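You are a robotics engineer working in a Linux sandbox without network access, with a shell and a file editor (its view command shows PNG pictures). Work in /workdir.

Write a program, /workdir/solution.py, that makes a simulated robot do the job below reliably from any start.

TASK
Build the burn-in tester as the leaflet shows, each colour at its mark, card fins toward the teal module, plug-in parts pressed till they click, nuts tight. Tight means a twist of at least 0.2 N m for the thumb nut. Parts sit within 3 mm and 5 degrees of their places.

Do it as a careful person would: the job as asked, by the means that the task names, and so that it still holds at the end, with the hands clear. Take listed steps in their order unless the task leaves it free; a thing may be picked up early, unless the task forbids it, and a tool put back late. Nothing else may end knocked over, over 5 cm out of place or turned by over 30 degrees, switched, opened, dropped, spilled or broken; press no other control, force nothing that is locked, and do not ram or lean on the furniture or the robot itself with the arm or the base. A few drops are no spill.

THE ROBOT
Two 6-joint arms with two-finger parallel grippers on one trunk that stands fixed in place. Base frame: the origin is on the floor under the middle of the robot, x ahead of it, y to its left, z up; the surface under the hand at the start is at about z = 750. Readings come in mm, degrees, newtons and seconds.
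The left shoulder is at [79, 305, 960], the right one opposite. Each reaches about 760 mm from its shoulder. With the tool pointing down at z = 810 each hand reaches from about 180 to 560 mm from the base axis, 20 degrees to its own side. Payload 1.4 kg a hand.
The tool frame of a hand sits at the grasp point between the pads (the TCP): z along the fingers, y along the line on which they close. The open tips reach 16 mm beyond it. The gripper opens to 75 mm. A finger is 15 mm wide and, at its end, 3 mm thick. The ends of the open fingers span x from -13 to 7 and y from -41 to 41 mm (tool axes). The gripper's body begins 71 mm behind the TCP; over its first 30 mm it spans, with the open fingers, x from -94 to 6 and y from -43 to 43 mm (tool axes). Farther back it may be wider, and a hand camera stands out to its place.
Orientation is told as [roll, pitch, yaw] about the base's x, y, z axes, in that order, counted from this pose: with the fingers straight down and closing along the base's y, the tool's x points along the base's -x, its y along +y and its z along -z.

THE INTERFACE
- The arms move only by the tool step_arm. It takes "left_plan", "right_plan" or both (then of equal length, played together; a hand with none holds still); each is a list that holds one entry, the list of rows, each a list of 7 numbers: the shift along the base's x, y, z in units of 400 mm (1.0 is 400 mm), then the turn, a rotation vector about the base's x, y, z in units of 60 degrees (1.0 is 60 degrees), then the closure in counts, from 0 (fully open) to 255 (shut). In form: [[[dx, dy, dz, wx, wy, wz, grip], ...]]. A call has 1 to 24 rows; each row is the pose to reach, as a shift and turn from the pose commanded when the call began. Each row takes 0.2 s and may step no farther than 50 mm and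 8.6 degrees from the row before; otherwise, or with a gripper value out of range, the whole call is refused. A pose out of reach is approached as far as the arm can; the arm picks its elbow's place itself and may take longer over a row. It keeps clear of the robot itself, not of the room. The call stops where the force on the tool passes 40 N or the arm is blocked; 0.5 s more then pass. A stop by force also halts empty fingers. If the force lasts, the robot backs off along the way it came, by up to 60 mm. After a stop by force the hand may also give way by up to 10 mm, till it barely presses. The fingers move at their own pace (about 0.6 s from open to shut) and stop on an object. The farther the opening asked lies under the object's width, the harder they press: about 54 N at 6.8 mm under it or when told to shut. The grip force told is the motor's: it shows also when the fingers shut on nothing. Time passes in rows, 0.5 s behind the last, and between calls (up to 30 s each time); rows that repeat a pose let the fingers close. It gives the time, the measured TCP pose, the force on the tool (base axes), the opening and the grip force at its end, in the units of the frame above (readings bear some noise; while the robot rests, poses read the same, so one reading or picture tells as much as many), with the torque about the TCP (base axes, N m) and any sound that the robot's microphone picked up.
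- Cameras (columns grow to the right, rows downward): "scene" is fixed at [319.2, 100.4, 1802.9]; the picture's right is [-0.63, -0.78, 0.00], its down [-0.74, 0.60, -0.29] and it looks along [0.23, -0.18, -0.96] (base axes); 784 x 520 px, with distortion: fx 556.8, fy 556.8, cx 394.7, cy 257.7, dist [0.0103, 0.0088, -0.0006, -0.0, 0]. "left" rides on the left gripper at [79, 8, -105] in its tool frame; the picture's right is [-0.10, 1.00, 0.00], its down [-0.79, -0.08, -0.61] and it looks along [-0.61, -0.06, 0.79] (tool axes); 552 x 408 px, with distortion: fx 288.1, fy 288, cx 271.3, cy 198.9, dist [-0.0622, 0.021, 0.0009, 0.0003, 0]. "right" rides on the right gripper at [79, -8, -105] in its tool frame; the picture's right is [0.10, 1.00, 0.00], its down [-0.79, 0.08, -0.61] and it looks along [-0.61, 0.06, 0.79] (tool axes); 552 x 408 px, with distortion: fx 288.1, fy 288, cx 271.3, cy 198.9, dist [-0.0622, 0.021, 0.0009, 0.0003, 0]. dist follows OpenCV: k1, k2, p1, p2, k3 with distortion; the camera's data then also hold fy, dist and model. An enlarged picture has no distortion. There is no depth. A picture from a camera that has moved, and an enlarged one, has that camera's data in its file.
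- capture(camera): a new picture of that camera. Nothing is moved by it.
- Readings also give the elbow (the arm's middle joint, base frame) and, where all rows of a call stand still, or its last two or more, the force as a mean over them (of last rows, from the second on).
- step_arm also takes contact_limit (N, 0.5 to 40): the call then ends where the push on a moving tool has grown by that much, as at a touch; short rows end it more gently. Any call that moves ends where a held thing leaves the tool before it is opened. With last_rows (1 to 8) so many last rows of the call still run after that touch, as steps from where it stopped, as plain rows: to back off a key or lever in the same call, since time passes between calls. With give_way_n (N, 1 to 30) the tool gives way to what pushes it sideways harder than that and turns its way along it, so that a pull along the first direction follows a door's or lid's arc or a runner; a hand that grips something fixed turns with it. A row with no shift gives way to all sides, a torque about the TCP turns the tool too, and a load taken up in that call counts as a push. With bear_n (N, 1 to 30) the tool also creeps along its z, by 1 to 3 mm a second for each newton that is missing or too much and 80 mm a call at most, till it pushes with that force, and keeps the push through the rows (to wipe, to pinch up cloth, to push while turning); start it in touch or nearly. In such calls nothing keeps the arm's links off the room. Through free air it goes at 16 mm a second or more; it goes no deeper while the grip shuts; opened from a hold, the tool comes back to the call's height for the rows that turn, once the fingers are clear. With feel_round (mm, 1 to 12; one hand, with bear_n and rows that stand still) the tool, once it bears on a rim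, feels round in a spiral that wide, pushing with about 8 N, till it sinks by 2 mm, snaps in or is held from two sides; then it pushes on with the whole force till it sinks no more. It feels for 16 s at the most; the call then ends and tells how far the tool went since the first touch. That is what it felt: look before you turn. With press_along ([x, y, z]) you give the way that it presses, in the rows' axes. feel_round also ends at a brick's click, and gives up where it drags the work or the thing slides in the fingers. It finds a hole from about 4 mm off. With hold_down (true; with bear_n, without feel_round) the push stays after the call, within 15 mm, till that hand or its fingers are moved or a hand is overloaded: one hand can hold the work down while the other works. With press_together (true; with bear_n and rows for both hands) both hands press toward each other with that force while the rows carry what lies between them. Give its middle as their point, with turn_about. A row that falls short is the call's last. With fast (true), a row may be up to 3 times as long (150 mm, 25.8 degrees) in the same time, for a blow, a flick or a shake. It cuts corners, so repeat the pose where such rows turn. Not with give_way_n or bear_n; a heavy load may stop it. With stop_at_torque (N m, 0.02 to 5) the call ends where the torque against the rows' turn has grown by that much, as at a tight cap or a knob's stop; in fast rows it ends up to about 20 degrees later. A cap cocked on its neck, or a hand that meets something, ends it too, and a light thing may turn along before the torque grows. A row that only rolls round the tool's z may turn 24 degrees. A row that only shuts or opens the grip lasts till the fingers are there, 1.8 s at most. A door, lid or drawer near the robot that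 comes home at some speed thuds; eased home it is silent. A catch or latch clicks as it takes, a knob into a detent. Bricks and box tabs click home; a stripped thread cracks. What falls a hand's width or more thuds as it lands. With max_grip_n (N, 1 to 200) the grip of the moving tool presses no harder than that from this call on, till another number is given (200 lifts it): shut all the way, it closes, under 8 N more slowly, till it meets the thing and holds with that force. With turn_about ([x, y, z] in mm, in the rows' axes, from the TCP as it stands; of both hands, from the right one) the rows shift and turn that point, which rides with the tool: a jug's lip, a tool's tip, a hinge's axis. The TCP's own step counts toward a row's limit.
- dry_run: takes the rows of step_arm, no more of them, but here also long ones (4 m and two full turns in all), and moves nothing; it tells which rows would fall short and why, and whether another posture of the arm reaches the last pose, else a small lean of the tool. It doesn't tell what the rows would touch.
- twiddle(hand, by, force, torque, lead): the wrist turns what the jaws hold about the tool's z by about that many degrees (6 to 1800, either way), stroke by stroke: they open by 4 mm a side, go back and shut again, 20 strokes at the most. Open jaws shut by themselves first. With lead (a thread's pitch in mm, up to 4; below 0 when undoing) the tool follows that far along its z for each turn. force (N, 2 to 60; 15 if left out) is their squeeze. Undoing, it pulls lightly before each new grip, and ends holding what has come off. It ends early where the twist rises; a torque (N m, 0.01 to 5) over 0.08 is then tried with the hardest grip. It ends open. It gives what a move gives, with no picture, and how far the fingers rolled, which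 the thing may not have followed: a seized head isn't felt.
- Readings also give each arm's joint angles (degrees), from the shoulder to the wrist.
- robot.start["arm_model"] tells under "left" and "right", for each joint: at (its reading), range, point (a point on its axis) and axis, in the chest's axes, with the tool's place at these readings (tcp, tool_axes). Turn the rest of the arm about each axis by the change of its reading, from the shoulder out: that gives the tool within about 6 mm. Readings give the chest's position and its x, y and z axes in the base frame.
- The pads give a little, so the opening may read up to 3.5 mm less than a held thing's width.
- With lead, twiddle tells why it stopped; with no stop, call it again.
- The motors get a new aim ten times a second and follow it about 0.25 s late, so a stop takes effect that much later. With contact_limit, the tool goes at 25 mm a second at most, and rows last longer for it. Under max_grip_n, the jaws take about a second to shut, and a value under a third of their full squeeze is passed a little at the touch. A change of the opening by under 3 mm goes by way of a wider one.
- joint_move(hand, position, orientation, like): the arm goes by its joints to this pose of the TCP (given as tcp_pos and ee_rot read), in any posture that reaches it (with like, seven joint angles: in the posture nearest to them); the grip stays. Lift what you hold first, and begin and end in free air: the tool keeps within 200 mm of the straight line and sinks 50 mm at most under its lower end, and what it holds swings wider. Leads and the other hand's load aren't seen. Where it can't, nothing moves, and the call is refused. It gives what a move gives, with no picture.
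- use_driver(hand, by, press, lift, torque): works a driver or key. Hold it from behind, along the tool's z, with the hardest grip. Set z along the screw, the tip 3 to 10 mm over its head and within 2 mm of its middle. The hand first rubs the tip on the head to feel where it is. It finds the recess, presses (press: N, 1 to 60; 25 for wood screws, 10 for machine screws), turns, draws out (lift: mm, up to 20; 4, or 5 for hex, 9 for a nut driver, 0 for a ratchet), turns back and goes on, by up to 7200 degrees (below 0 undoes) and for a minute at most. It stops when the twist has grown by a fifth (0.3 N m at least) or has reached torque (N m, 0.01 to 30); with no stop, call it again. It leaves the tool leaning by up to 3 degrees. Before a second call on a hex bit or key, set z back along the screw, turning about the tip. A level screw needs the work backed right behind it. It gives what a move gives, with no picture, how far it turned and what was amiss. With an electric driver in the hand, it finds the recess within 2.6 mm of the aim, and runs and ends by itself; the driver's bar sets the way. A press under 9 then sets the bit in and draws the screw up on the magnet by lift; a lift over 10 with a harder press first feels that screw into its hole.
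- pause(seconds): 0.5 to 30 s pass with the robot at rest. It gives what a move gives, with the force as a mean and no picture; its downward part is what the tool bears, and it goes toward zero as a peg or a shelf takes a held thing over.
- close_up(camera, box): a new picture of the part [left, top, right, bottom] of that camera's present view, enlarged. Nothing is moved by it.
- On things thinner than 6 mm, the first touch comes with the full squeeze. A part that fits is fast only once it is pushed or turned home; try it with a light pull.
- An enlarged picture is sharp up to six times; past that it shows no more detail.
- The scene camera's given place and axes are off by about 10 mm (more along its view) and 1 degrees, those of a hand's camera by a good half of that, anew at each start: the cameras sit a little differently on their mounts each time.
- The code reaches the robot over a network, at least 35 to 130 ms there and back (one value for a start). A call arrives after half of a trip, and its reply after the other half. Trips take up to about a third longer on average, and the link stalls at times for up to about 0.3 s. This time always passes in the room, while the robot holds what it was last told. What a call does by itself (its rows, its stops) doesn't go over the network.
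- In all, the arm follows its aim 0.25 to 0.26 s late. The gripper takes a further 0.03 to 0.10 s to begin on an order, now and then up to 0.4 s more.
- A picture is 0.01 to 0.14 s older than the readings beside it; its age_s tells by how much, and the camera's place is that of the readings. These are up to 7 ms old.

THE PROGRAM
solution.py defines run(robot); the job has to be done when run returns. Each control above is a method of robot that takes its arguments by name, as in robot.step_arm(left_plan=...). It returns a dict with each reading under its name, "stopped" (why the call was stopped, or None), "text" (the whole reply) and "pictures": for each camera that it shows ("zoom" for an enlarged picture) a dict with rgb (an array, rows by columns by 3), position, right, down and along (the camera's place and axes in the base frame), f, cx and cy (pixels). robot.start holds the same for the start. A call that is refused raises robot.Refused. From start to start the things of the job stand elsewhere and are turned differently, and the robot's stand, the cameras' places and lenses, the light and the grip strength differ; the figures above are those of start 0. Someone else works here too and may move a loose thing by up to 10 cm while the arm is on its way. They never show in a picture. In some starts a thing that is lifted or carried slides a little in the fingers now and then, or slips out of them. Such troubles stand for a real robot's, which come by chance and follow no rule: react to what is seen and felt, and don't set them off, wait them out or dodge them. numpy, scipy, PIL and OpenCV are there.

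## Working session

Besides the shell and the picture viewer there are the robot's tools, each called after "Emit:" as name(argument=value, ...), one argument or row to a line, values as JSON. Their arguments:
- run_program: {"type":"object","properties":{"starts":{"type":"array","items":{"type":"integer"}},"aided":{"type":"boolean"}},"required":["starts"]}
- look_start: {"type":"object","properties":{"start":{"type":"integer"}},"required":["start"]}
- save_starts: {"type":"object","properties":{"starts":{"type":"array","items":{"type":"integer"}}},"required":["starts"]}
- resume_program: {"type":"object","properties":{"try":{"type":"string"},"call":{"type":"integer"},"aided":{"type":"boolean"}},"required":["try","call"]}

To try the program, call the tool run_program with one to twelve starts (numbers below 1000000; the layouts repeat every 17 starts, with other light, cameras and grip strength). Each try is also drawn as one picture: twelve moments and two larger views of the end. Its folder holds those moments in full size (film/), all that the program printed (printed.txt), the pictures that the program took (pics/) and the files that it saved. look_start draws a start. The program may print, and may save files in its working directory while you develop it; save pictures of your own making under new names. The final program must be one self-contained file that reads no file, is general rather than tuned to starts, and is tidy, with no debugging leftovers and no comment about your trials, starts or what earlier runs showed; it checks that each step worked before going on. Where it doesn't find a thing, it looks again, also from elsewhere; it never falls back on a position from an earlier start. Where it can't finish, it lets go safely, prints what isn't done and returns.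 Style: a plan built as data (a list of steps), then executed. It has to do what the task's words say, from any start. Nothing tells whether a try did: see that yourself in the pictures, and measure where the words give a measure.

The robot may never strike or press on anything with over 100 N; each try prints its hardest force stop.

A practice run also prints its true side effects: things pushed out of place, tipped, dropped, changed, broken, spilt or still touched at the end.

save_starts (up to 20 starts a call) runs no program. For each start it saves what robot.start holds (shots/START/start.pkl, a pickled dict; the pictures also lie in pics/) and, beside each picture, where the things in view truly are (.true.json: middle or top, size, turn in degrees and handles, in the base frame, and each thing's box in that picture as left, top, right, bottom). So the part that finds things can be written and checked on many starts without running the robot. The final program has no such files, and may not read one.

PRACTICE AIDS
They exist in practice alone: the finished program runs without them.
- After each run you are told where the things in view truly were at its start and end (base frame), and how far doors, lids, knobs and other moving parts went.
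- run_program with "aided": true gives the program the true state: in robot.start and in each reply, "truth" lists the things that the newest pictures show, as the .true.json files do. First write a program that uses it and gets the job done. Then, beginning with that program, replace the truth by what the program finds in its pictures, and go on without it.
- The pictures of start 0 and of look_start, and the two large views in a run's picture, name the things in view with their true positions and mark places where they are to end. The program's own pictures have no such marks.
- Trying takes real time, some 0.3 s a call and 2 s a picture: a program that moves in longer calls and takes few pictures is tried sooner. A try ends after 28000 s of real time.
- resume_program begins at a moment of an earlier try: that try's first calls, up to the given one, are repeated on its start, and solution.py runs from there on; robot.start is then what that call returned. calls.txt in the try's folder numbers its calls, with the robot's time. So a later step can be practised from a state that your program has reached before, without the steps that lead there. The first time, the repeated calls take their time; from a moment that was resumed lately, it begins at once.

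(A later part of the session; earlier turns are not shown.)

```bash
cd /workdir; cat src/k_skills.py src/l_fit.py
```

```text
# ---------------------------------------------------------------- taking and moving things

RESTING = (4, 4, 1.2, 0.4, 0.4, 3)


def inspect(cell, arm, thing):
    """Measures a resting thing with the hand camera; its holder and its neighbours there follow."""
    lean = 2.0 if thing.kind in ('card', 'fuse') else 0.0
    for margin, doubt in ((16, 1), (45, 3)):
        view = arm.look(thing.corners(margin))
        covariance = scatter(np.multiply(RESTING, (doubt, doubt, 1, 1, 1, doubt))) + scatter((0, 0, 0, lean, lean / 2, 0), thing.pose)
        fit = search_shape([view], thing.shape, thing.pose, covariance, cell.bodies(thing))
        log('inspect', thing.name, arm.side, fit.share, fit.count, between(thing.pose, fit.pose))
        keep('inspect ' + thing.name, view, arm, bodies=[(thing.shape, fit.pose)], guess=thing.pose, others=cell.bodies(thing))
        if fit.share > 0.45:
            place = upright(fit.pose, thing.grips[0].height)
            if thing.holder:
                cell.put(thing.holder, shifted(thing.holder.pose, place[:3, 3] - thing.pose[:3, 3]))
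            cell.put(thing, place)
            return
    raise Trouble(f'the {thing.name} is not where it was')


def approach(cell, thing, grasp):
    """Brings the hand before the thing and measures it from there."""
    arm = grasp.arm
    cell.park(arm)
    arm.opening = grasp.opening
    arm.travel(thing.pose @ grasp.pose @ pose(-Z * STANDOFF))
    before = thing.pose
    inspect(cell, arm, thing)
    if norm(between(before, thing.pose) * (1, 1, 0, 0, 0, 1)) > 12:
        raise Trouble(f'the {thing.name} has moved')


def take_hold(cell, thing, grasp):
    arm = grasp.arm
    approach(cell, thing, grasp)
    goal = thing.pose @ grasp.pose
    for back in (30, 20):
        arm.move(goal @ pose(-Z * (back + 10)), goal @ pose(-Z * back), stride=12)
    arm.move(goal, stride=7)
    log(' at', between(goal, arm.pose))
    if norm(between(goal, arm.pose)[:3]) > 1.5:
        arm.settle(goal, 8 * goal[:3, 2], 1.5, 2)
    arm.grip(0, max_grip_n=200)
    log(' gripped', between(goal, arm.pose), arm.gap)
    if not arm.grips(grasp.width):
        raise Trouble(f'the fingers missed the {thing.name}')


def withdraw(arm, opening):
    """Opens the fingers and draws the hand back along them."""
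    arm.grip(min(OPEN, opening))
    arm.move(arm.pose @ pose(-Z * 20), arm.eased(arm.pose @ pose(-Z * STANDOFF), 5), stride=14)


def pick(cell, part, grasp):
    """Takes the part and lifts it clear."""
    arm = grasp.arm
    take_hold(cell, part, grasp)
    slide = (apply(inv(arm.pose) @ part.pose @ grasp.pose, PAD) - PAD) * (1, 0, 1)
    arm.held, arm.grasp = part, grasp
    arm.in_hand = arm.gripped = shifted(inv(grasp.pose), slide)
    part.pose, part.holder = None, None
    arm.move(shifted(arm.pose, Z * 28), stride=7, free=False)
    check_held(arm)


def check_held(arm):
    if not arm.grips(arm.grasp.width):
        raise Trouble(f'the {arm.held.name} slipped out of the fingers')


def measure_held(cell, arm, view):
    """Finds how the part lies in the hand: as it was gripped, or else as it has slid."""
    part, pads = arm.held, arm.pose @ pose(PAD)
    guess = arm.pose @ arm.gripped
    fit = search_shape([view], part.shape, guess, scatter((1.5, 0.3, 1.5, 0.6, 0.6, 0.6), guess, pads), cell.bodies(), 0.8, 4)
    log(' in hand', fit.share, fit.count, between(arm.gripped, inv(arm.pose) @ fit.pose))
    if fit.share < 0.85:
        slid = search_shape([view], part.shape, guess, scatter((4, 0.3, 4, 0.6, 6, 0.6), guess, pads), cell.bodies(), 0.85, 8)
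        log('  loose', slid.share, slid.count, between(arm.gripped, inv(arm.pose) @ slid.pose))
        if slid.share > max(0.5, fit.share + 0.15):
            fit, arm.gripped = slid, inv(arm.pose) @ slid.pose
    if fit.share > 0.45:
        arm.in_hand = inv(arm.pose) @ fit.pose


def let_go(arm, spare):
    """Releases the part where it is."""
    part, part.pose = arm.held, arm.pose @ arm.in_hand
    arm.held = None
    withdraw(arm, arm.grasp.width + spare)


def set_down(cell, arm, place):
    """Puts the part in the hand on the table."""
    part, grasp = arm.held, arm.grasp
    goal = place @ grasp.level
    arm.travel(shifted(goal, Z * 25))
    check_held(arm)
    arm.move(shifted(goal, Z * 8), shifted(goal, Z * 1), stride=5, free=False, force=-2 * Z)
    log(' set down', between(goal, arm.pose), arm.force, arm.gap)
    arm.relax()
    let_go(arm, grasp.opening - grasp.width)
    middle = apply(part.pose, Z * part.grips[0].height)
    part.pose = flat(*middle[:2], yaw_of(part.pose) * (part.kind != 'nut'))


def drag(cell, part, grasp):
    """Draws a part that is too far off to be gripped toward the shoulder, with the fingertips on its top."""
    arm = grasp.arm
    approach(cell, part, grasp)
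    inward = np.r_[arm.chain.base - part.pose[:2, 3], 0]
    inward /= norm(inward)
    touch = shifted(part.pose @ grasp.pose, -2 * inward)
    arm.move(shifted(touch, Z * 10 + 20 * inward), shifted(touch, Z * 10), stride=10)
    arm.settle(shifted(touch, Z * 5), -Z * 5, 1.5, 2)
    log(' over', between(touch, arm.pose))
    arm.move(touch, stride=3, free=False, force=-3 * Z)
    log(' touch', between(touch, arm.pose), arm.force)
    play({arm: arm.commands([shifted(touch, 60 * inward)], 4, bearing=-3 * Z)})
    log(' dragged', between(touch, arm.pose), arm.force)
    arm.move(shifted(arm.pose, Z * 15), stride=6, free=False)
    withdraw(arm, 0)
    cell.put(part, shifted(part.pose, 55 * inward))
    inspect(cell, arm, part)


def make_room(cell):
    """Slides the fuse strip aside, by no more than it takes, where it narrows the chassis' way too much."""
    strip = cell.of_kind('fuse strip')[0]
    start, least = strip.pose, find_lane(cell)[0]
    outward = Y * np.sign(start[1, 3] - cell.chassis.pose[1, 3])
    options = []
    for shift in range(10, 36, 5) if least < 6 else ():
        cell.put(strip, shifted(start, shift * outward))
        options.append((min(find_lane(cell)[0], 10) - shift / 100, shift))
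    cell.put(strip, start)
    room, shift = max(options, default=(least, 0))
    log('lane', least, room, shift)
    stations = [Station(start), Station(shifted(start, shift * outward))]
    grasp = room > least + 2 and best_grasp(grasps_of(strip, cell.arms.values()), stations, cell.obstacles(strip, *cell.contents(strip)))[1]
    if grasp:
        take_hold(cell, strip, grasp)
        before = grasp.arm.pose
        grasp.arm.move(shifted(before, shift * outward), stride=5, free=False)
        grasp.arm.relax()
        cell.put(strip, grasp.arm.pose @ inv(before) @ strip.pose)
        withdraw(grasp.arm, grasp.opening)


def haul(cell):
    """Takes the chassis by both posts and draws it along the lane."""
    chassis, holds = cell.chassis, {}
    for arm, (x, y) in zip((cell.arms['left'], cell.arms['right']), POSTS):
        tool = arm.eased(chassis.pose @ pose((x, y, 68), aim(-10 * np.sign(y), 30)), 12)
        holds[arm], arm.opening = inv(chassis.pose) @ tool, 40
        if norm(holds[arm][:2, 3] - (x, y)) > 1:
            raise Trouble('the chassis is out of reach')
        arm.travel(tool @ pose(-Z * 45))
    if not all([cell.sight_chassis(arm, arm.look()) for arm in holds]):
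        raise Trouble('the chassis is not where it was')

    def lead(way, **options):
        return move_together({arm: [place @ hold for place in way] for arm, hold in holds.items()}, **options)

    def hands_off():
        return np.mean([between(chassis.pose @ hold, arm.pose)[:3] for arm, hold in holds.items()], axis=0) * (1, 1, 0)

    way = find_lane(cell)[1]
    lead([chassis.pose], stride=15)
    for arm in holds:
        arm.opening = 0
    lead([chassis.pose], free=False)
    log('gaps', [arm.gap for arm in holds], hands_off())
    if not all(arm.grips(11) for arm in holds):
        raise Trouble('the fingers missed the posts')
    cell.loosen_chassis(6, 2)
    cell.put(chassis, way[-1])
    if lead(way, free=False):
        log('lag', hands_off(), [arm.force for arm in holds])
        lead(steps(way[-1], shifted(way[-1], -hands_off()), 3), free=False)
    play({arm: steps(arm.command, arm.strained(arm.reading, np.zeros(3)), 3) for arm in holds})
    cell.put(chassis, shifted(chassis.pose, hands_off()))
    for arm in holds:
        arm.opening = 40
    play({arm: [arm.command] for arm in holds})
    move_together({arm: [arm.pose @ pose(-Z * 45)] for arm in holds})
    if not all([cell.sight_chassis(arm, arm.look()) for arm in holds]):
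        raise Trouble('the chassis did not follow')
    log('chassis', between(flat(0, 0), chassis.pose))


def draw_near(cell):
    """Brings the chassis to where both hands can work on it upright."""
    if cell.chassis.pose[0, 3] > WORK_X + 10:
        make_room(cell)
        haul(cell)
        survey(cell)
    if cell.chassis.pose[0, 3] > WORK_X + 10:
        raise Trouble('the chassis is still too far off')


def fetch(cell, kind, paint, seat):
    """Gets a part for the seat into a hand that can fit it, by way of a nearer place if need be."""
    parts = [part for part in cell.of_kind(kind) if part.holder is not cell.chassis and paint in (None, part.paint)]
    arms = turning_arms(cell, seat) if kind == 'nut' else list(cell.arms.values())
    for _ in range(4):
        goal = Station(cell.chassis.pose @ seat, parts[0].entry + 25, 7)
        cost, grasp, part = min(((*best_grasp(grasps_of(part, arms), [Station(part.pose), goal], cell.obstacles(part)), part)
                                 for part in parts), key=itemgetter(0))
        if grasp:
            log('== ', part.name, grasp.arm.side, grasp.width, grasp.tilt, cost)
            pick(cell, part, grasp)
            return grasp.arm
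        if kind in ('card', 'fuse'):
            break
        parts.sort(key=lambda part: min(norm(part.pose[:2, 3] - arm.chain.base) for arm in cell.arms.values()))
        grasp, place = plan_staging(cell, parts[0], arms, goal)
        if grasp:
            log('== stage', parts[0].name, grasp.arm.side, grasp.tilt, grasp.cant, between(flat(0, 0), place))
            pick(cell, parts[0], grasp)
            set_down(cell, grasp.arm, place)
            continue
        grasp = plan_dragging(cell, parts[0])
        if not grasp:
            break
        log('== drag', parts[0].name, grasp.arm.side, grasp.cant)
        drag(cell, parts[0], grasp)
    raise Trouble(f'no hand can bring a {kind} to its seat')


# ---------------------------------------------------------------- fitting parts

STROKE = 96  # the wrist turns a nut from this far on one side of its middle to as far on the other
LEAD = 0.66  # how far a nut comes down in one stroke
TIGHT = 0.35  # N m


def offset_from(cell, arm, seat):
    """The twist from its seat to the part in the hand, in the chassis' axes."""
    return between(seat, inv(cell.chassis.pose) @ arm.pose @ arm.in_hand)


def over_seat(cell, arm, seat, height):
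    """The tool's pose with the part in the hand so high over its seat."""
    return shifted(cell.chassis.pose @ seat @ inv(arm.in_hand), Z * height)


def view_held(cell, arm, seat, zoom):
    """One picture that shows how the part lies in the hand and where its seat is."""
    check_held(arm)
    part, guess = arm.held, arm.pose @ arm.in_hand
    view = arm.look(np.r_[apply(guess, part.shape.corners), apply(cell.chassis.pose @ seat, CUBE * (45, 45, 5))], zoom)
    measure_held(cell, arm, view)
    found = cell.sight_chassis(arm, view)
    keep('held ' + part.name, view, arm, bodies=[(part.shape, arm.pose @ arm.in_hand), cell.chassis.body], guess=guess, others=cell.bodies(cell.chassis))
    return found


def carry_over(cell, arm, seat):
    """Brings the part in the hand over its seat, with a look from afar first."""
    entry = arm.held.entry
    over = arm.raised(over_seat(cell, arm, seat, entry))
    arm.travel(arm.raised(shifted(over, -80 * over[:3, 2] * (1, 1, 0))))
    if not view_held(cell, arm, seat, 1.2):
        raise Trouble('the chassis is not where it was')
    arm.move(arm.raised(over_seat(cell, arm, seat, entry)), over_seat(cell, arm, seat, entry + 25), stride=25)


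def likeliest(arm, missed):
    """Where a seat most likely is, given the offsets at which the part caught on its rim."""
    grid = np.mgrid[-4.8:4.9:0.4, -4.8:4.9:0.4, 0:1].reshape(3, -1).T
    depth = (arm.pose @ arm.camera)[:3, 2] * (1, 1, 0)
    chance = np.exp(-((grid ** 2).sum(1) - 0.55 * (grid @ depth / norm(depth)) ** 2) / 2.4)
    for miss in missed:
        chance *= 1 - 0.92 * np.exp(-(((grid - miss) ** 2).sum(1) / 1.1) ** 2)
    return grid[chance.argmax()]


def seek(cell, arm, seat, enter):
    """Tries the likeliest places round the seat in turn, till enter tells that the part has gone in."""
    carry_over(cell, arm, seat)
    entry, missed = arm.held.entry, []
    while len(missed) < 12:
        arm.move(over_seat(cell, arm, seat, entry + 16), over_seat(cell, arm, seat, entry + 11), stride=10)
        view_held(cell, arm, seat, 2.2)
        wanted = likeliest(arm, missed)
        arm.settle(shifted(over_seat(cell, arm, seat, entry + 3), wanted), -Z * 6, 0.7)
        check_held(arm)
        aside = offset_from(cell, arm, seat)[:3] * (1, 1, 0)
        log(' settled', wanted, offset_from(cell, arm, seat))
        if enter(cell, arm, shifted(seat, aside)):
            log(' hops', len(missed))
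            return
        missed.append(aside)
        arm.move(shifted(arm.pose, Z * (entry + 8 - offset_from(cell, arm, seat)[2])), stride=6, free=False)
    raise Trouble(f'the {arm.held.name} does not go in')


def lower(cell, arm, seat):
    """Lowers the part into its guides; false if it catches on their rim."""
    entry = arm.held.entry
    if entry > 10:
        arm.move(over_seat(cell, arm, seat, entry - 5), stride=3, free=False, force=-3 * Z)
        log(' in', offset_from(cell, arm, seat), arm.force)
        if offset_from(cell, arm, seat)[2] > entry - 4.5:
            return False
    arm.move(over_seat(cell, arm, seat, 0), stride=3, free=False)
    log(' down', offset_from(cell, arm, seat), arm.force, arm.clicks)
    return True


def plug_in(cell, arm, seat):
    """Lowers the part and presses it harder and harder; true once it clicks."""
    clicks = arm.clicks
    if not lower(cell, arm, seat):
        return False
    start = arm.pose
    for force in (9, 15, 21):
        if arm.clicks > clicks or not arm.push(-Z * force, start):
            break
        log(' press', offset_from(cell, arm, seat), arm.force, arm.clicks - clicks)
    arm.relax()
    cell.loosen_chassis(1.0, 0.3)
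    return arm.clicks > clicks


def lay_on(cell, arm, seat):
    """Lowers the bar over the studs; true once it lies on the posts."""
    if not lower(cell, arm, seat):
        return False
    arm.push(-Z * 4)
    arm.relax()
    log(' laid', offset_from(cell, arm, seat))
    return offset_from(cell, arm, seat)[2] < 4


def stroke(cell, arm, seat, height, count=10):
    """The tool's poses through one stroke that turns a nut on its stud clockwise."""
    stud = cell.chassis.pose @ seat
    outward = stud[:2, 3] - arm.chain.base
    middle = np.degrees(np.arctan2(outward[1], outward[0]))
    nut = shifted(stud, Z * height)[:3, 3]
    hold = arm.in_hand[:3, 3] if arm.held else inv(Grasp(arm, KINDS['nut'].grips[0], 0, 0).pose)[:3, 3]
    return [pose(nut, aim(middle + yaw, 0)) @ pose(-hold) for yaw in np.linspace(STROKE, -STROKE, count + 1)]


def turning_arms(cell, seat):
    """The arms that can turn a nut on this stud, or else the one that comes nearest to it."""
    rooms = {arm: min(map(arm.room, stroke(cell, arm, seat, 15)[1:-1])) for arm in cell.arms.values()}
    return [arm for arm, room in rooms.items() if room >= min(25, max(rooms.values()))]


def start_thread(cell, arm, seat):
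    """Turns the nut on the stud's end under a light push; true if it then withstands a pull."""
    entry = arm.held.entry
    path = stroke(cell, arm, seat, entry - 1, 24)
    arm.move(path[0], stride=3, free=False, force=-2 * Z)
    log(' on', offset_from(cell, arm, seat))
    arm.roll(path[1:], 0, 7, -3 * Z)
    arm.relax()
    low = offset_from(cell, arm, seat)[2]
    arm.push(4 * Z)
    rise = offset_from(cell, arm, seat)[2] - low
    log(' turned', low, rise, arm.gap)
    arm.relax()
    check_held(arm)
    if rise < 4 and low < entry - 1:
        return True
    arm.move(shifted(arm.pose, Z * 12), stride=6, free=False)
    arm.roll(stroke(cell, arm, seat, entry + 12)[::-1], 0, 12)
    return False


def check_fitted(cell, arm, part):
    """Looks at the chassis and a part on it; gives how far the part is from its seat, or None if it is not seen."""
    view = arm.look(part.corners(30), 2.2)
    cell.sight_chassis(arm, view)
    fit = search_shape([view], part.shape, part.pose, scatter((0.5, 0.5, 2, 2, 2, 1)), cell.bodies(part))
    log(' SEATED', part.name, fit.share, between(part.pose, fit.pose))
    keep('seated ' + part.name, view, arm, bodies=[(part.shape, fit.pose), cell.chassis.body], guess=part.pose, others=cell.bodies(cell.chassis, part))
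    return between(part.pose, fit.pose) if fit.share > 0.35 else None


def fit_part(cell, kind, index):
    """Puts a part of the kind, and of the colour of the mark there, into its seat."""
    seat = pose(SEATS[kind][index])
    if kind == 'card' and cell.marks['module'][0] == 'teal':
        seat = turned(seat, 180)
    arm = next((arm for arm in cell.arms.values() if arm.held), None)
    arm = arm or fetch(cell, kind, cell.marks[kind][index] if kind in cell.marks else None, seat)
    part, goal = arm.held, seat
    if kind == 'nut':
        goal = turned(seat, yaw_of(inv(cell.chassis.pose) @ stroke(cell, arm, seat, 0)[0] @ arm.in_hand))
    seek(cell, arm, goal, {'bar': lay_on, 'nut': start_thread}.get(kind, plug_in))
    let_go(arm, 11 if kind in ('bar', 'nut') else 7)
    part.holder, part.slot = cell.chassis, seat
    cell.put(cell.chassis, cell.chassis.pose)
    if kind != 'nut':
        check_fitted(cell, arm, part)
    report(cell, part)


def tighten(cell, index):
    """Runs a nut that has caught its thread down, stroke by stroke, and tightens it."""
    seat = pose(SEATS['nut'][index])
    nut = min(cell.contents(cell.chassis), key=lambda part: norm(part.slot - seat))
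    arm = min(turning_arms(cell, seat), key=lambda arm: norm(between(arm.pose, nut.pose)[:3]))
    cell.park(arm)
    arm.opening = 35
    above = stroke(cell, arm, seat, 45)
    if norm(between(arm.pose, above[-1])[:3]) > 30:
        arm.travel(above[0])
    arm.move(*arm.sweep(arm.pose, above[0]))
    if not cell.sight_chassis(arm, arm.look()):
        raise Trouble('the chassis is not where it was')
    arm.move(stroke(cell, arm, seat, 20)[0], stride=12)
    arm.settle(stroke(cell, arm, seat, 1)[0], -Z * 8, 1.2)
    for count in range(16):
        path = stroke(cell, arm, seat, 0.5)
        free = arm.roll(path[1:], 0, 20, max_grip_n=14, stop_at_torque=0.2)
        log(' stroke', count, between(path[-1], arm.pose), arm.gap, arm.stopped)
        if not arm.grips(24.5):
            raise Trouble('the fingers missed the nut')
        if not free:
            break
        arm.roll(path[-2::-1], 35, 20)
    arm.relax()
    arm.grip(35, max_grip_n=200)
    arm.move(*arm.sweep(arm.pose, stroke(cell, arm, seat, 1)[3]), free=False)
    reply = cell.robot.twiddle(hand=arm.side, by=200, force=20, torque=TIGHT)
    arm.take(reply)
    arm.command, arm.opening = arm.reading, arm.gap
    log(' twiddle', say(arm))
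    withdraw(arm, 40)
    cell.loosen_chassis(2, 1)
    check_fitted(cell, arm, nut)
```

```bash
cd /workdir; cat src/j_survey.py src/m_run.py; cat dev/h.py dev/devlog.py dev/lib.py dev/feas.py dev/show.py
```

```text
# ---------------------------------------------------------------- finding things on the table

BENCH = np.array([(200, -600), (850, 440)])
LOOKS = {'pcb': 'pcb', 'black': 'dark', 'card': 'dark', 'teal': 'teal', 'grey': 'grey', 'steel': 'grey',
         'blue': 'blue', 'brass': 'brass', **dict.fromkeys(('purple', 'red', 'orange', 'yellow', 'green'), 'gaudy')}


def colour_maps(view):
    """For each way that a thing can look, how much each pixel of the view looks that way."""
    hue, saturation, value = np.moveaxis(cv2.cvtColor(view.smooth / 255, cv2.COLOR_RGB2HSV), 2, 0)

    def ramp(values, zero, one):
        return np.clip((values - zero) / (one - zero), 0, 1)

    def near(wanted, width):
        return ramp(np.abs(wrap(hue - wanted)), 1.5 * width, width)

    wooden = (near(42, 18) > 0.5) & (saturation > 0.1) & (value > 0.35)
    tint, light = (np.median(channel[wooden]) if wooden.any() else 1.0 for channel in (saturation, value))
    vivid, bright, glare = ramp(saturation, 0.28, 0.45) * ramp(value, 0.1, 0.2), value / light, ramp(value, 0.9, 0.97)
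    maps = {'pcb': near(140, 22) * vivid, 'teal': near(180, 13) * vivid, 'blue': near(225, 14) * ramp(saturation, 0.4, 0.55),
            'gaudy': ramp(saturation - near(42, 18) * (tint - 0.1), 0.2, 0.35) * ramp(bright, 0.35, 0.55) * (1 - near(205, 30)),
            'dark': ramp(bright, 0.6, 0.45) * ramp(saturation * bright, 0.22, 0.14),
            'grey': np.maximum(near(215, 50), ramp(saturation, 0.12, 0.06) * (1 - glare))
            * ramp(saturation, 0.38, 0.28) * ramp(bright, 0.35, 0.5),
            'brass': near(42, 12) * ramp(saturation, tint + 0.1, tint + 0.2) * ramp(bright, 1.0, 0.85)}
    maps['wood'] = near(42, 18) * ramp(saturation + 0.05 * glare, 0.04, 0.1) * ramp(bright, 0.45, 0.65) * (1 - maps['brass'])
    return {name: m.astype(np.float32) for name, m in maps.items()}


def paint_over(view, bodies, corner, size):
    """Which paint (1 + its index) covers each pixel of a window of the view."""
    canvas, solids = np.zeros(size[::-1], np.uint8), []
    ring = np.array([(np.cos(a), np.sin(a), z) for a in np.arange(12) * np.pi / 6 for z in (-1, 1)])
    for shape, place in bodies:
        for lo, hi, axis, paint in zip(shape.lo, shape.hi, shape.axis, shape.paint):
            points = apply(place, (lo + hi) / 2 + (ring if axis == 2 else CUBE) * (hi - lo) / 2)
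            solids.append((points[:, 2].max(), paint, points))
    for _, paint, points in sorted(solids, key=lambda solid: solid[0]):
        outline = cv2.convexHull(np.rint(8 * (view.project(points) - corner)).astype(np.int32))
        cv2.fillConvexPoly(canvas, outline, int(paint) + 1, shift=3)
    return canvas


def match_colours(view, maps, bodies, place, slack):
    """Slides the bodies (given in the frame of place) by up to slack mm to where the colours suit them best."""
    placed = [(shape, place @ offset) for shape, offset in bodies]
    pixels = view.project(np.concatenate([apply(p, shape.corners) for shape, p in placed]))
    scale = view.f / norm(place[:3, 3] - view.pose[:3, 3])
    rim, slack = int(6 * scale) + 1, int(slack * scale) + 1
    corner = pixels.min(0).astype(int) - rim
    size = np.minimum(pixels.max(0).astype(int) + rim + 1 - corner, 2 * view.size)
    canvas = paint_over(view, placed, corner, size)
    halo = cv2.dilate(canvas, np.ones((2 * rim - 1,) * 2, np.uint8)) > 0
    halo &= canvas == 0
    weights = {'wood': 0.4 * halo / max(halo.sum(), 1)}
    for index in np.unique(canvas[canvas > 0]):
        look = LOOKS.get(PAINTS[index - 1])
        if look:
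            weights[look] = weights.get(look, 0) + (canvas == index)
    total = sum(np.sqrt(w.sum()) for look, w in weights.items() if look != 'wood') + 1e-6
    score = 0
    for look, weight in weights.items():
        if look != 'wood':
            weight = np.sqrt(weight.sum()) / total * (weight / weight.sum() - 0.5 * halo / max(halo.sum(), 1))
        window = cv2.warpAffine(maps[look], np.c_[np.eye(2), slack - corner], tuple(map(int, size + 2 * slack)))
        score = score + cv2.matchTemplate(window, weight.astype(np.float32), cv2.TM_CCORR)
    _, best, _, spot = cv2.minMaxLoc(score)
    middle = apply(placed[0][1], placed[0][0].middle)
    return best / 1.4, shifted(place, view.on_plane(view.project(middle) + spot - slack, middle[2])[0] - middle)


def seeds(view, image, width, height, count):
    """Places where a patch of that width stands out most in the image."""
    scale = view.f / norm(view.pose[:3, 3] - (550, -100, TABLE))
    blur, found = max(0.8, width * scale / 3), []
    image = cv2.GaussianBlur(image, (0, 0), blur) - 0.8 * cv2.blur(image, (int(9 * blur),) * 2)
    for _ in range(count):
        _, peak, _, spot = cv2.minMaxLoc(image)
        if peak > 0.04:
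            cv2.circle(image, spot, int(max(width, 25) * scale), 0, -1)
            found.append(view.on_plane(np.array(spot, float), TABLE + height)[0, :2])
    return found


def bench_maps(view):
    """The colour maps of a whole view, without what lies beyond the bench or is bulkier than the kit's things."""
    maps = colour_maps(view)
    area = np.zeros_like(view.blind)
    corners = view.project([(x, y, TABLE) for x in BENCH[:, 0] for y in BENCH[:, 1]])
    cv2.fillConvexPoly(area, cv2.convexHull(np.clip(corners, -9999, 9999).astype(np.int32)), 1)
    radius = 65 * view.f / norm(view.pose[:3, 3] - (550, -100, TABLE))
    foreign = cv2.blur(maps['wood'] + maps['pcb'], (int(radius / 2),) * 2) < 0.5
    cores = cv2.distanceTransform(foreign.astype(np.uint8), cv2.DIST_L2, 5) > radius
    bulky = cv2.distanceTransform(1 - cores.astype(np.uint8), cv2.DIST_L2, 5) < radius + 2
    return {look: image * (area & ~bulky & (view.blind == 0)) for look, image in maps.items()}


def erase(view, maps, bodies):
    """Takes things that are accounted for out of the maps."""
    covered = cv2.dilate(paint_over(view, bodies, (0, 0), view.size), np.ones((3, 3), np.uint8)) > 0
    for look, image in maps.items():
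        image[covered] = 0.7 * (look == 'wood')


def best_match(view, maps, bodies, places, slack):
    return max((match_colours(view, maps, bodies, place, slack) for place in places), key=itemgetter(0))


def locate(cell, thing, look, view, maps, spread=(2, 2, 1.5, 0.3, 0.3, 3)):
    """The pose of a thing, with what stands in it, at the likeliest spot that a close-up bears out; and that close-up."""
    bodies = [(thing.shape, np.eye(4))] + [(part.shape, part.slot) for part in cell.contents(thing)]
    shape, cue, before = joined(bodies), thing.cue, 0.0 if thing.pose is None else yaw_of(thing.pose)
    yaws = np.arange(-84, 90, 12) * (thing.kind != 'nut')
    spots = seeds(view, sum(maps[look] for look in cue.looks or [LOOKS.get(thing.paint, 'grey')]), cue.width, cue.height, 9)
    options = [best_match(view, maps, bodies, [flat(*spot, yaw) for yaw in set(yaws)], cue.slack) for spot in spots]
    if thing.pose is not None:
        score, place = match_colours(view, maps, bodies, thing.pose, 8)
        options.append((score + 0.08, place))
    best = 0.0, None
    for rough, place in sorted(options, key=itemgetter(0), reverse=True)[:3]:
        if rough < 0.3 or best[0] > rough + 0.55:
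            break
        close = look(apply(place, shape.middle + CUBE * ((shape.high - shape.low) / 2 + 25)))
        score, place = best_match(close, colour_maps(close), bodies, [turned(place, yaw / 3) for yaw in set(yaws)], 12)
        fit = search_shape([close], shape, place, scatter(spread), good=0.6, tries=5)
        log('  locate', thing.name, rough, score, fit.share, fit.count, between(flat(0, 0), fit.pose))
        keep('locate ' + thing.name, close, bodies=[(shape, fit.pose)])
        if score > 0.35 and fit.share > 0.3:
            best = max(best, (score + fit.share, (turned(fit.pose, 180 * round((before - yaw_of(fit.pose)) / 180)), close)), key=itemgetter(0))
    return best[1] or (None, None)


def best_order(paints, colours):
    """The order of the paints that suits the colours best; colours that are not numbers have no say."""
    def hue(colour):
        return np.divide(colour, np.sum(colour) + 1.0)

    misfit = {paint: np.nan_to_num([norm(hue(COLOURS[paint]) - hue(c)) for c in colours]) for paint in paints}
    return min(permutations(paints), key=lambda order: sum(misfit[paint][k] for k, paint in enumerate(order)))


def sort_contents(cell, holder, view):
    """Tells by their colours which part stands in which of a holder's slots."""
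    parts = cell.contents(holder)
    if len({part.paint for part in parts}) > 1:
        slots = [part.slot for part in parts]
        tops = np.array([apply(part.pose, Z * part.shape.high[2]) for part in parts])
        for slot, paint in zip(slots, best_order([part.paint for part in parts], view.colours(tops, []))):
            part = next(part for part in parts if part.paint == paint)
            parts.remove(part)
            part.slot = slot
        cell.put(holder, holder.pose)


def search(cell, look, things, known):
    """Looks for the things with one camera; gives those that it did not find."""
    view, missing = look(), []
    maps = bench_maps(view)
    keep('whole', view)
    erase(view, maps, [t.body for lead in known for t in (lead, *cell.contents(lead))])
    for thing in things:
        place, close = locate(cell, thing, look, view, maps)
        if place is None:
            missing.append(thing)
            continue
        level = flat(*place[:2, 3], yaw_of(place) * (thing.kind != 'nut'))
        if thing is not cell.chassis:
            cell.put(thing, level)
            sort_contents(cell, thing, close)
        elif norm(between(thing.pose, level) * (1, 1, 0, 0, 0, 2)) > 7:
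            cell.put(thing, level)
            cell.loosen_chassis(5, 1.5)
        erase(view, maps, [t.body for t in (thing, *cell.contents(thing))])
    return missing


def lookouts(cell):
    """Moves the arms to one pose after another from which a hand camera overlooks the bench."""
    for x, y, yaw in ((420, 300, 0), (420, 200, 35), (250, 300, 0), (250, 200, 50)):
        for arm, side in ((cell.arms['right'], -1), (cell.arms['left'], 1)):
            cell.park(arm)
            arm.travel(arm.eased(pose((x, side * y, TABLE + 260), aim(-side * yaw, 0))))
            yield arm


def survey(cell):
    """Finds all that is not in a hand or a holder, with the hand cameras where the scene camera fails."""
    cell.park()
    held = [arm.held for arm in cell.arms.values()]
    things = [thing for thing in cell.things if thing.holder is None and thing not in held]
    missing = search(cell, cell.overview, things, [])
    poses = lookouts(cell)
    while any(thing.pose is None or thing.grips or cell.contents(thing) for thing in missing):
        arm = next(poses, None)
        if arm is None:
            break
        missing = search(cell, arm.look, missing, [thing for thing in things if thing not in missing])
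    for thing in missing:
        if thing.pose is None:
            raise Trouble(f'the {thing.name} is nowhere to be seen')


def measure_bench(cell):
    """Notes the bench's front edge, and takes its right edge for a wall."""
    view = cell.overview()
    grid = np.moveaxis(np.mgrid[100:800:5, -800:300:5, TABLE:TABLE + 1], 0, -1)[:, :, 0]
    pixels = view.project(grid).astype(np.float32)
    wood = cv2.remap(colour_maps(view)['wood'] * (view.blind == 0), pixels[..., 0], pixels[..., 1], cv2.INTER_LINEAR) > 0.6
    cell.front, right = grid[np.argmax(wood.mean(1) > 0.15), np.argmax(wood.mean(0) > 0.3), :2]
    cell.walls = [(Shape([box('grey', (0, 1000), (-300, 0), (0, 500))], 100), flat(0, right - 5))]
    log('bench', cell.front, right)


def spot_chassis(cell):
    """The chassis' pose by the scene camera, as far as that camera's place is known."""
    cell.park()
    view = cell.overview()
    seen = locate(cell, cell.chassis, cell.overview, view, bench_maps(view), (6, 6, 12, 0.8, 0.8, 3))[0]
    if seen is None:
        raise Trouble('the chassis is nowhere to be seen')
    return seen


def find_chassis(cell):
    """Finds the chassis, and by it the errors of the arms and the cameras; reads its marks."""
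    seen = spot_chassis(cell)
    cell.put(cell.chassis, flat(*seen[:2, 3], yaw_of(seen)))
    cell.loosen_chassis(10, 1)
    colours = {kind: [] for kind in MARKS}
    for arm, side in ((cell.arms['right'], -1), (cell.arms['left'], 1)):
        cell.park(arm)
        sightings = 0
        for x, y, z, yaw, tilt in ((-190, 110, 140, -35, 5), (-130, 20, 130, 10, 25), (-70, 130, 150, -60, 25)):
            arm.travel(arm.eased(cell.chassis.pose @ pose((x, side * y, z), aim(side * yaw, tilt)), 15))
            if not sightings and not arm.find_fingers():
                continue
            view = arm.look()
            if cell.sight_chassis(arm, view):
                sightings += 1
                for kind, points in MARKS.items():
                    colours[kind].append(view.colours(apply(cell.chassis.pose, points), [cell.chassis.body]))
        if sightings < 2:
            raise Trouble(f'the {arm.side} hand camera does not make out the chassis')
    for kind, samples in colours.items():
        cell.marks[kind] = best_order(KIT_PAINTS[kind], np.ma.median(np.ma.masked_invalid(samples), axis=0).filled(np.nan))
    log('marks', cell.marks)
    cell.chassis.shape = chassis_shape(cell.marks)
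    again = spot_chassis(cell)
    if norm(between(seen, again)[:2]) > 6:
        raise Trouble('the chassis has moved')
    cell.scene.pose = cell.chassis.pose @ inv(again) @ cell.scene.pose
    log('chassis', between(flat(0, 0), cell.chassis.pose), between(cell.given_scene, cell.scene.pose))


# ---------------------------------------------------------------- the plan

ATTEMPTS = 5
Step = namedtuple('Step', 'title action arguments needs_survey', defaults=((), True))


def make_plan():
    plan = [Step('find the chassis and read its marks', find_chassis, (), False),
            Step('find the edges of the bench', measure_bench, (), False),
            Step('find the parts', survey, (), False),
            Step('draw the chassis within reach', draw_near)]
    for kind, seats in SEATS.items():
        for index in reversed(range(len(seats))):
            name = f'{kind} {index + 1} of {len(seats)}'
            plan.append(Step('fit ' + name, fit_part, (kind, index)))
            if kind == 'nut':
                plan.append(Step('tighten ' + name, tighten, (index,)))
    return plan + [Step('take the hands away', Cell.park, (), False)]


def clear_hands(cell):
    """Takes both hands off the work; a part that is still gripped stays in its hand."""
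    for arm in cell.arms.values():
        arm.relax()
        if arm.held and not arm.grips(arm.grasp.width):
            arm.held = None
        if arm.held:
            arm.move(shifted(arm.pose, Z * 30), stride=7, free=False)
        elif norm(between(arm.pose, PARKED[arm.side])[:3]) > 50:
            withdraw(arm, arm.opening or arm.gap + 10)


def carry_out(cell, step):
    """Does a step, and after trouble looks round and tries it again; true if it got done."""
    for attempt in range(ATTEMPTS):
        try:
            if attempt:
                clear_hands(cell)
                if step.needs_survey:
                    survey(cell)
            step.action(cell, *step.arguments)
            return True
        except (Trouble, cell.robot.Refused) as trouble:
            print(f'{step.title}: {trouble}')
            log('TROUBLE', step.title, trouble)
    return False


def give_up(cell):
    """Lays down what a hand still holds and takes the hands away."""
    try:
        clear_hands(cell)
        for arm in cell.arms.values():
            if arm.held:
                places = (place for places in free_spots(cell, arm.held, arm.chain.base + (320, 0)) for place in places)
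                place = next((place for place in places if arm.room(place @ arm.grasp.level) > 20), None)
                if place is not None:
                    set_down(cell, arm, place)
        cell.park()
    except (Trouble, cell.robot.Refused) as trouble:
        print(f'while taking the hands away: {trouble}')


def run(robot):
    cell, plan = Cell(robot), make_plan()
    for number, step in enumerate(plan):
        if not carry_out(cell, step):
            give_up(cell)
            print('Not done: ' + '; '.join(step.title for step in plan[number:]))
            return
    print('The tester is built.')
from lib import *
import lib,os,re
class Proxy:
    """counts calls, writes every call to trace.txt"""
    def __init__(s,robot,n=0): s.r=robot;s.n=n;s.start=robot.start;s.Refused=robot.Refused;s.f=open('trace.txt','w');s.last=robot.start;s.truth=robot.start.get('truth')
    def __getattr__(s,name):
        if name.startswith('__'): raise AttributeError(name)
        def call(**kw):
            s.n+=1
            o={k:(v if not k.endswith('_plan') else '%d rows to %s'%(len(v[0]),np.round(np.array(v[0][-1])*(400,400,400,60,60,60,1),1).tolist())) for k,v in kw.items()}
            try: r=getattr(s.r,name)(**kw)
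            except Exception as e: s.f.write('%d %s %s REFUSED %s\n'%(s.n,name,o,e));s.f.flush();raise
            t=' | '.join(l for l in r.get('text','').split('\n') if not re.match(r'(left_|right_|chest|time|truth|left joints|right joints|stops so far)',l) and 'centre' not in l)
            h='left' if 'left_plan' in kw or kw.get('hand')=='left' else 'right'
            if h+'_tcp_pos' in r and name not in('capture','close_up'): t='t%.1f %s %s F%s T%s g%s/%s '%(r['time'],r[h+'_tcp_pos'],r[h+'_ee_rot'],r[h+'_contact_force'],r[h+'_torque'],r[h+'_finger_gap'],r[h+'_finger_force'])+t;s.last=r
            else: t=''
            if r.get('truth'): s.truth=r['truth']
            s.f.write('%d %s %s -> %s\n'%(s.n,name,o,t[:700]));s.f.flush();return r
        return call
    def __reduce__(s): return (int,(s.n,))
def checkpoint(c,name):
    pickle.dump(c,open('ck_%s.pkl'%name,'wb'));log('CHECKPOINT',name,c.robot.n)
def restore(robot,run,name):
    c=pickle.load(open('/workdir/runs/%s/ck_%s.pkl'%(run,name),'rb'));c.robot=Proxy(robot,c.robot)
    for a in c.arms.values(): a.robot=c.robot
    for p,q in zip(c.things,make_kit()):
        for k in('grips','entry','turns','tilts','cue'): setattr(p,k,getattr(q,k))
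    return c
def go(c,first=0,last=99):
    plan=make_plan()[:last]
    for n,step in list(enumerate(plan))[first:]:
        log('#### STEP',n,step.title);checkpoint(c,str(n))
        if not carry_out(c,step): checkpoint(c,'fail');give_up(c);print('NOT DONE from',n,step.title);return
    print('done')
import time as _time
_T0=_time.time()
def _fmt(a):
    if isinstance(a,np.ndarray): return '['+' '.join('%.1f'%v for v in a.ravel())+']'
    if isinstance(a,(float,np.floating)): return '%.2f'%a
    return str(a)
_LOG=[None]
def log(*a):
    s='%4.0f '%(_time.time()-_T0)+' '.join(map(_fmt,a))
    if _LOG[0] is None: print(s)
    else: _LOG[0].write(s+'\n');_LOG[0].flush()
def say(a):
    import re
    return ' | '.join(l for l in a.text.split('\n') if not re.match(r'(left_|right_|chest|time|truth|left joints|right joints|stops so far)',l) and 'centre' not in l)[:400]
def report(c,p):
    T=[t for t in getattr(c.robot,'truth',None) or [] if norm(np.array(t['centre'])-apply(p.pose,p.shape.middle))<22]
    log(' RESULT',[(t['name'],t['centre'],t['yaw'],t.get('tilt')) for t in T],apply(p.pose,p.shape.middle))
import os,glob,sys,pickle,time
for _f in sorted(glob.glob('/workdir/src/*.py')): exec(compile(open(_f).read(),_f,'exec'))
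exec(open('/workdir/dev/devlog.py').read())
np.set_printoptions(precision=2,suppress=True,linewidth=200)
from mont import mont
def load(s,run='006'): return pickle.load(open(f'/workdir/runs/{run}_start{s}/log.pkl','rb'))['log']
def draw(view,bodies,scale=1,gamma=.7,im=None,flip=False,crop=None):
    im=cv2.resize((255*(view.rgb/255.)**gamma).astype(np.uint8)[...,::-1],None,fx=scale,fy=scale,interpolation=cv2.INTER_CUBIC)
    for k,(s,p) in enumerate(bodies):
        e=Edges(view,s,p,[b for j,b in enumerate(bodies) if j!=k],limit=9000)
        if not e.count: continue
        px,n=e.locate(p)
        for q,nn,pa in zip(px,n,e.painted):
            t=nn[::-1]*(1,-1);c=(q+.5)*scale-.5
            cv2.line(im,tuple(((c-t*1.2)*16).astype(int)),tuple(((c+t*1.2)*16).astype(int)),(0,0,255) if pa else (255,255,0),1,cv2.LINE_AA,4)
    if crop is not None: im=im[int(crop[1]*scale):int(crop[3]*scale),int(crop[0]*scale):int(crop[2]*scale)]
    return cv2.rotate(im,cv2.ROTATE_180) if flip else im
def tune(make,par,data,free=None,iters=3,fixed=(),spread=(20,20,20,4,4,4),reach=3,pw=.3):
    """data: list of [view,pose,others]; bundle-adjusts shape parameters"""
    par=dict(par);names=[k for k in (free or par) if k not in fixed]
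    for it in range(iters):
        S=make(par);alts=[]
        for k in names:
            q=dict(par);q[k]+=1e-3;alts.append(make(q))
        H=np.eye(len(names)+1)*pw;g=np.zeros(len(names)+1);rs=[]
        for d in data:
            v,p=d[0],d[1];oth=d[2] if len(d)>2 else ()
            sp=d[3] if len(d)>3 else spread
            f=fit_shape([v],S,p,sp,oth,reaches=(3,2,2));p=d[1]=f.pose
            e=Edges(v,S,p,oth,limit=9000)
            if e.count<8: continue
            e.learn_colours(p);px,n,off,w=e.measure(p,reach);Jp=e.slopes(p,n)
            eye=apply(inv(p),v.pose[:3,3]);base=S.outline(eye)[0];cols=[]
            for a in alts:
                o=a.outline(eye)[0]
                cols.append((((o-base)[e.index]@p[:3,:3].T)*Jp[:,:3]).sum(1)/1e-3 if len(o)==len(base) else np.zeros(e.count))
            Jq=np.array(cols+[np.sign(e.step.sum(1))*0]).T
            w=w/(1+(off/1.)**2);rs.append(np.sqrt((w*off**2).sum()/w.sum()))
            A=Jp.T@(Jp*w[:,None])+np.diag(1/np.maximum(sp,1e-3)**2);B=Jq.T@(Jp*w[:,None])
            H+=Jq.T@(Jq*w[:,None])-B@np.linalg.solve(A,B.T);g+=Jq.T@(w*off)-B@np.linalg.solve(A,Jp.T@(w*off))
        x=np.linalg.solve(H,g)
        for k,dx in zip(names,x): par[k]+=float(np.clip(dx*1.3,-.8,.8))
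    print('rms',np.round(rs,2));print({k:round(v,2) for k,v in par.items()})
    return par
def tool_of(r,h): return pose(r[h+'_tcp_pos'],Rotation.from_euler('xyz',r[h+'_ee_rot'],degrees=True).as_matrix()@DOWN)
KEPT=[]
def keep(tag,view,arm=None,**kw):
    os.makedirs('kept',exist_ok=True)
    KEPT.append(dict(tag=tag,rgb=view.rgb,f=view.f,centre=view.centre,pose=view.pose.copy(),blind=view.blind,tool=arm and arm.pose,side=arm and arm.side,gap=arm and arm.gap,**kw));pickle.dump(KEPT[-1],open('kept/%03d.pkl'%(len(KEPT)-1),'wb'));KEPT[-1]=None;return view
def dump(**kw): pickle.dump(dict(log=KEPT,**kw),open('log.pkl','wb'))
def unkeep(d):
    p=d['pose'];v=View(dict(rgb=d['rgb'],f=d['f'],cx=d['centre'][0],cy=d['centre'][1],position=p[:3,3],right=p[:3,0],down=p[:3,1],along=p[:3,2]));v.blind=d['blind'];v.d=d;v.tag=d['tag'];return v
def views_of(run,pre=''): return [unkeep(d) for d in (pickle.load(open(f,'rb')) for f in sorted(glob.glob(f'/workdir/runs/{run}/kept/*.pkl'))) if d['tag'].startswith(pre)]
def pic(v,g=.7): return (255*(v.rgb/255.)**g).astype(np.uint8)[::-1,::-1,::-1]
def quiet(): _LOG[0]=open('log.txt','w')
def truth_things(r):
    out=[]
    for t in r['truth']:
        n=t['name'];c=t['centre'];p=flat(c[0],c[1],t['yaw']+90,t['foot_top_z'][0]);w=n.split()[0]
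        s={'retaining':bar_shape,'fan':fan_shape,'plug-in':relay_shape,'network':lambda:module_shape('teal'),'power':lambda:module_shape('grey')}.get(w)
        s=s() if s else card_shape(w) if 'card' in n else fuse_shape(w) if 'fuse' in n else None
        if s: out.append(Thing(n,s,p))
    return out
def tune2(make,par,data,fixed=(),reaches=(10,8,6,5,4,3,3,2),pw=.15,cap=1.5):
    """data: [view,pose,others,spread,anchor]; priors stay anchored"""
    par=dict(par);names=[k for k in par if k not in fixed]
    for reach in reaches:
        S=make(par);alts=[make({**par,k:par[k]+1e-3}) for k in names]
        H=np.eye(len(names))*pw;g=np.zeros(len(names));rs=[];back=[]
        for d in data:
            v,p,oth,sp,anchor=d;e=Edges(v,S,p,oth,limit=9000)
            if e.count<8: continue
            if reach<5: e.learn_colours(p)
            px,n,off,w=e.measure(p,reach);Jp=e.slopes(p,n)
            eye=apply(inv(p),v.pose[:3,3]);base=S.outline(eye)[0];cols=[]
            for a in alts:
                o=a.outline(eye)[0]
                cols.append((((o-base)[e.index]@p[:3,:3].T)*Jp[:,:3]).sum(1)/1e-3 if len(o)==len(base) else np.zeros(e.count))
            Jq=np.array(cols).T;w=w/(1+(off/(reach/2.5))**2);rs.append(np.sqrt((w*off**2).sum()/w.sum()));w=w/(1+w.sum()/100)
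            P=np.diag(1/np.maximum(sp,1e-3)**2);A=Jp.T@(Jp*w[:,None])+P;B=Jq.T@(Jp*w[:,None]);b=Jp.T@(w*off)-P@between(anchor,p)
            H+=Jq.T@(Jq*w[:,None])-B@np.linalg.solve(A,B.T);g+=Jq.T@(w*off)-B@np.linalg.solve(A,b);back.append((d,A,B,b))
        x=np.clip(np.linalg.solve(H,g),-cap,cap)
        for k,dx in zip(names,x): par[k]+=float(dx)
        for d,A,B,b in back: d[1]=nudged(d[1],np.linalg.solve(A,b-B.T@x))
    print('rms',np.round(rs,2));print({k:round(v,2) for k,v in par.items()})
    return par
from lib import *
LAY=pickle.load(open('/workdir/dev/layouts.pkl','rb'))
def world(s):
    st=pickle.load(open(f'/workdir/shots/{s}/start.pkl','rb'))
    class R: start=st
    c=Cell(R);L=LAY[s];c.chassis.pose=L['chassis'];c.scene.pose=L['camera']
    name={'retaining bar':'bar','fan cartridge':'fan','plug-in relay':'relay','power module':'grey module','network module':'teal module'}
    for t in L['things']:
        n=name.get(t['name']) or t['name'].split()[0]+' '+t['name'].split()[-1]
        q=[p for p in c.things if p.name==n and p.pose is None]
        if q: q[0].pose=flat(*t['centre'][:2],t['yaw']+90,t['foot_top_z'][0])
    for p,n in zip(c.of_kind('nut'),L['nuts']): p.pose=flat(*n[:2])
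    K=lambda k:[p for p in c.of_kind(k) if p.pose is not None]
    def mid(ps): return flat(*np.mean([p.pose[:2,3] for p in ps],0),yaw_of(ps[0].pose))
    H=c.things[1:5];P=[mid(K('card')),mid(K('fan')),mid([p for p in K('fuse') if p.paint=='purple'])@pose((0,18,0)),mid(K('bar'))]
    for p in c.of_kind('card'): p.slot=pose((0,64-32*('green','orange','red','white','yellow').index(p.paint),4))
    for p,k in zip(c.of_kind('fuse'),(1,0,2,4,3)): p.slot=pose((0,72-36*k,4))
    for h,p in zip(H,P): c.put(h,p)
    c.front=260 if s==0 else 213;c.walls=[(Shape([box('grey',(0,1000),(-300,0),(0,500))],100),flat(0,-535 if s==0 else -585))]
    return c
def simulate(s):
    c=world(s);out=[];t=time.time();room,way=find_lane(c);out.append('lane %d -> y%d'%(room,way[-1][1,3]));c.put(c.chassis,way[-1]);A=list(c.arms.values())
    f=lambda g:'%s%d/%d%s'%(g.arm.side[0],g.width,g.tilt,'c%d'%g.cant if g.cant else '')
    for kind,seats in SEATS.items():
      for i in reversed(range(len(seats))):
        seat=pose(seats[i]);parts=[p for p in c.of_kind(kind) if p.holder is not c.chassis and(kind not in c.marks or p.paint==c.marks[kind][i])];arms=turning_arms(c,seat) if kind=='nut' else A;o=kind[:2]+':'
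        for _ in range(4):
            goal=Station(c.chassis.pose@seat,parts[0].entry+25,7)
            cost,g,p=min(((*best_grasp(grasps_of(p,arms),[Station(p.pose),goal],c.obstacles(p)),p) for p in parts),key=itemgetter(0))
            if g: o+=f(g);break
            parts.sort(key=lambda part:min(norm(part.pose[:2,3]-arm.chain.base) for arm in A));p=parts[0]
            g,place=plan_staging(c,p,arms,goal)
            if g: o+='['+f(g)+']';p.pose=flat(*place[:2,3],yaw_of(place)*(kind!='nut'));p.holder=None;continue
            g=plan_dragging(c,p)
            if not g: o+='FAIL';break
            o+='{'+f(g)+'}';d=np.r_[g.arm.chain.base-p.pose[:2,3],0];p.pose=shifted(p.pose,55*d/norm(d))
        p.holder,p.slot=c.chassis,seat;c.put(c.chassis,c.chassis.pose)
        if kind not in('card','fuse','module') or '[' in o or 'F' in o or '{' in o: out.append(o)
    print(s,' '.join(out),'%.0fs'%(time.time()-t),flush=True)
if __name__=='__main__':
    for s in map(int,sys.argv[1:]): simulate(s)
from h import *
run=sys.argv[1];pre=sys.argv[2] if len(sys.argv)>2 else '';sel=eval('np.s_['+sys.argv[3]+']') if len(sys.argv)>3 else np.s_[:]
V=[v for v in views_of(run) if re.search(pre,v.tag)][sel];ims=[]
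for v in V:
    im=draw(v,v.d.get('bodies',[]),flip=True);cv2.putText(im,v.tag,(3,14),0,.5,(0,255,255),1);ims.append(im)
mont(ims,cols=min(3,len(ims)) if len(ims)!=4 else 2,w=520 if len(ims)>4 or len(ims)==3 else 700)
```

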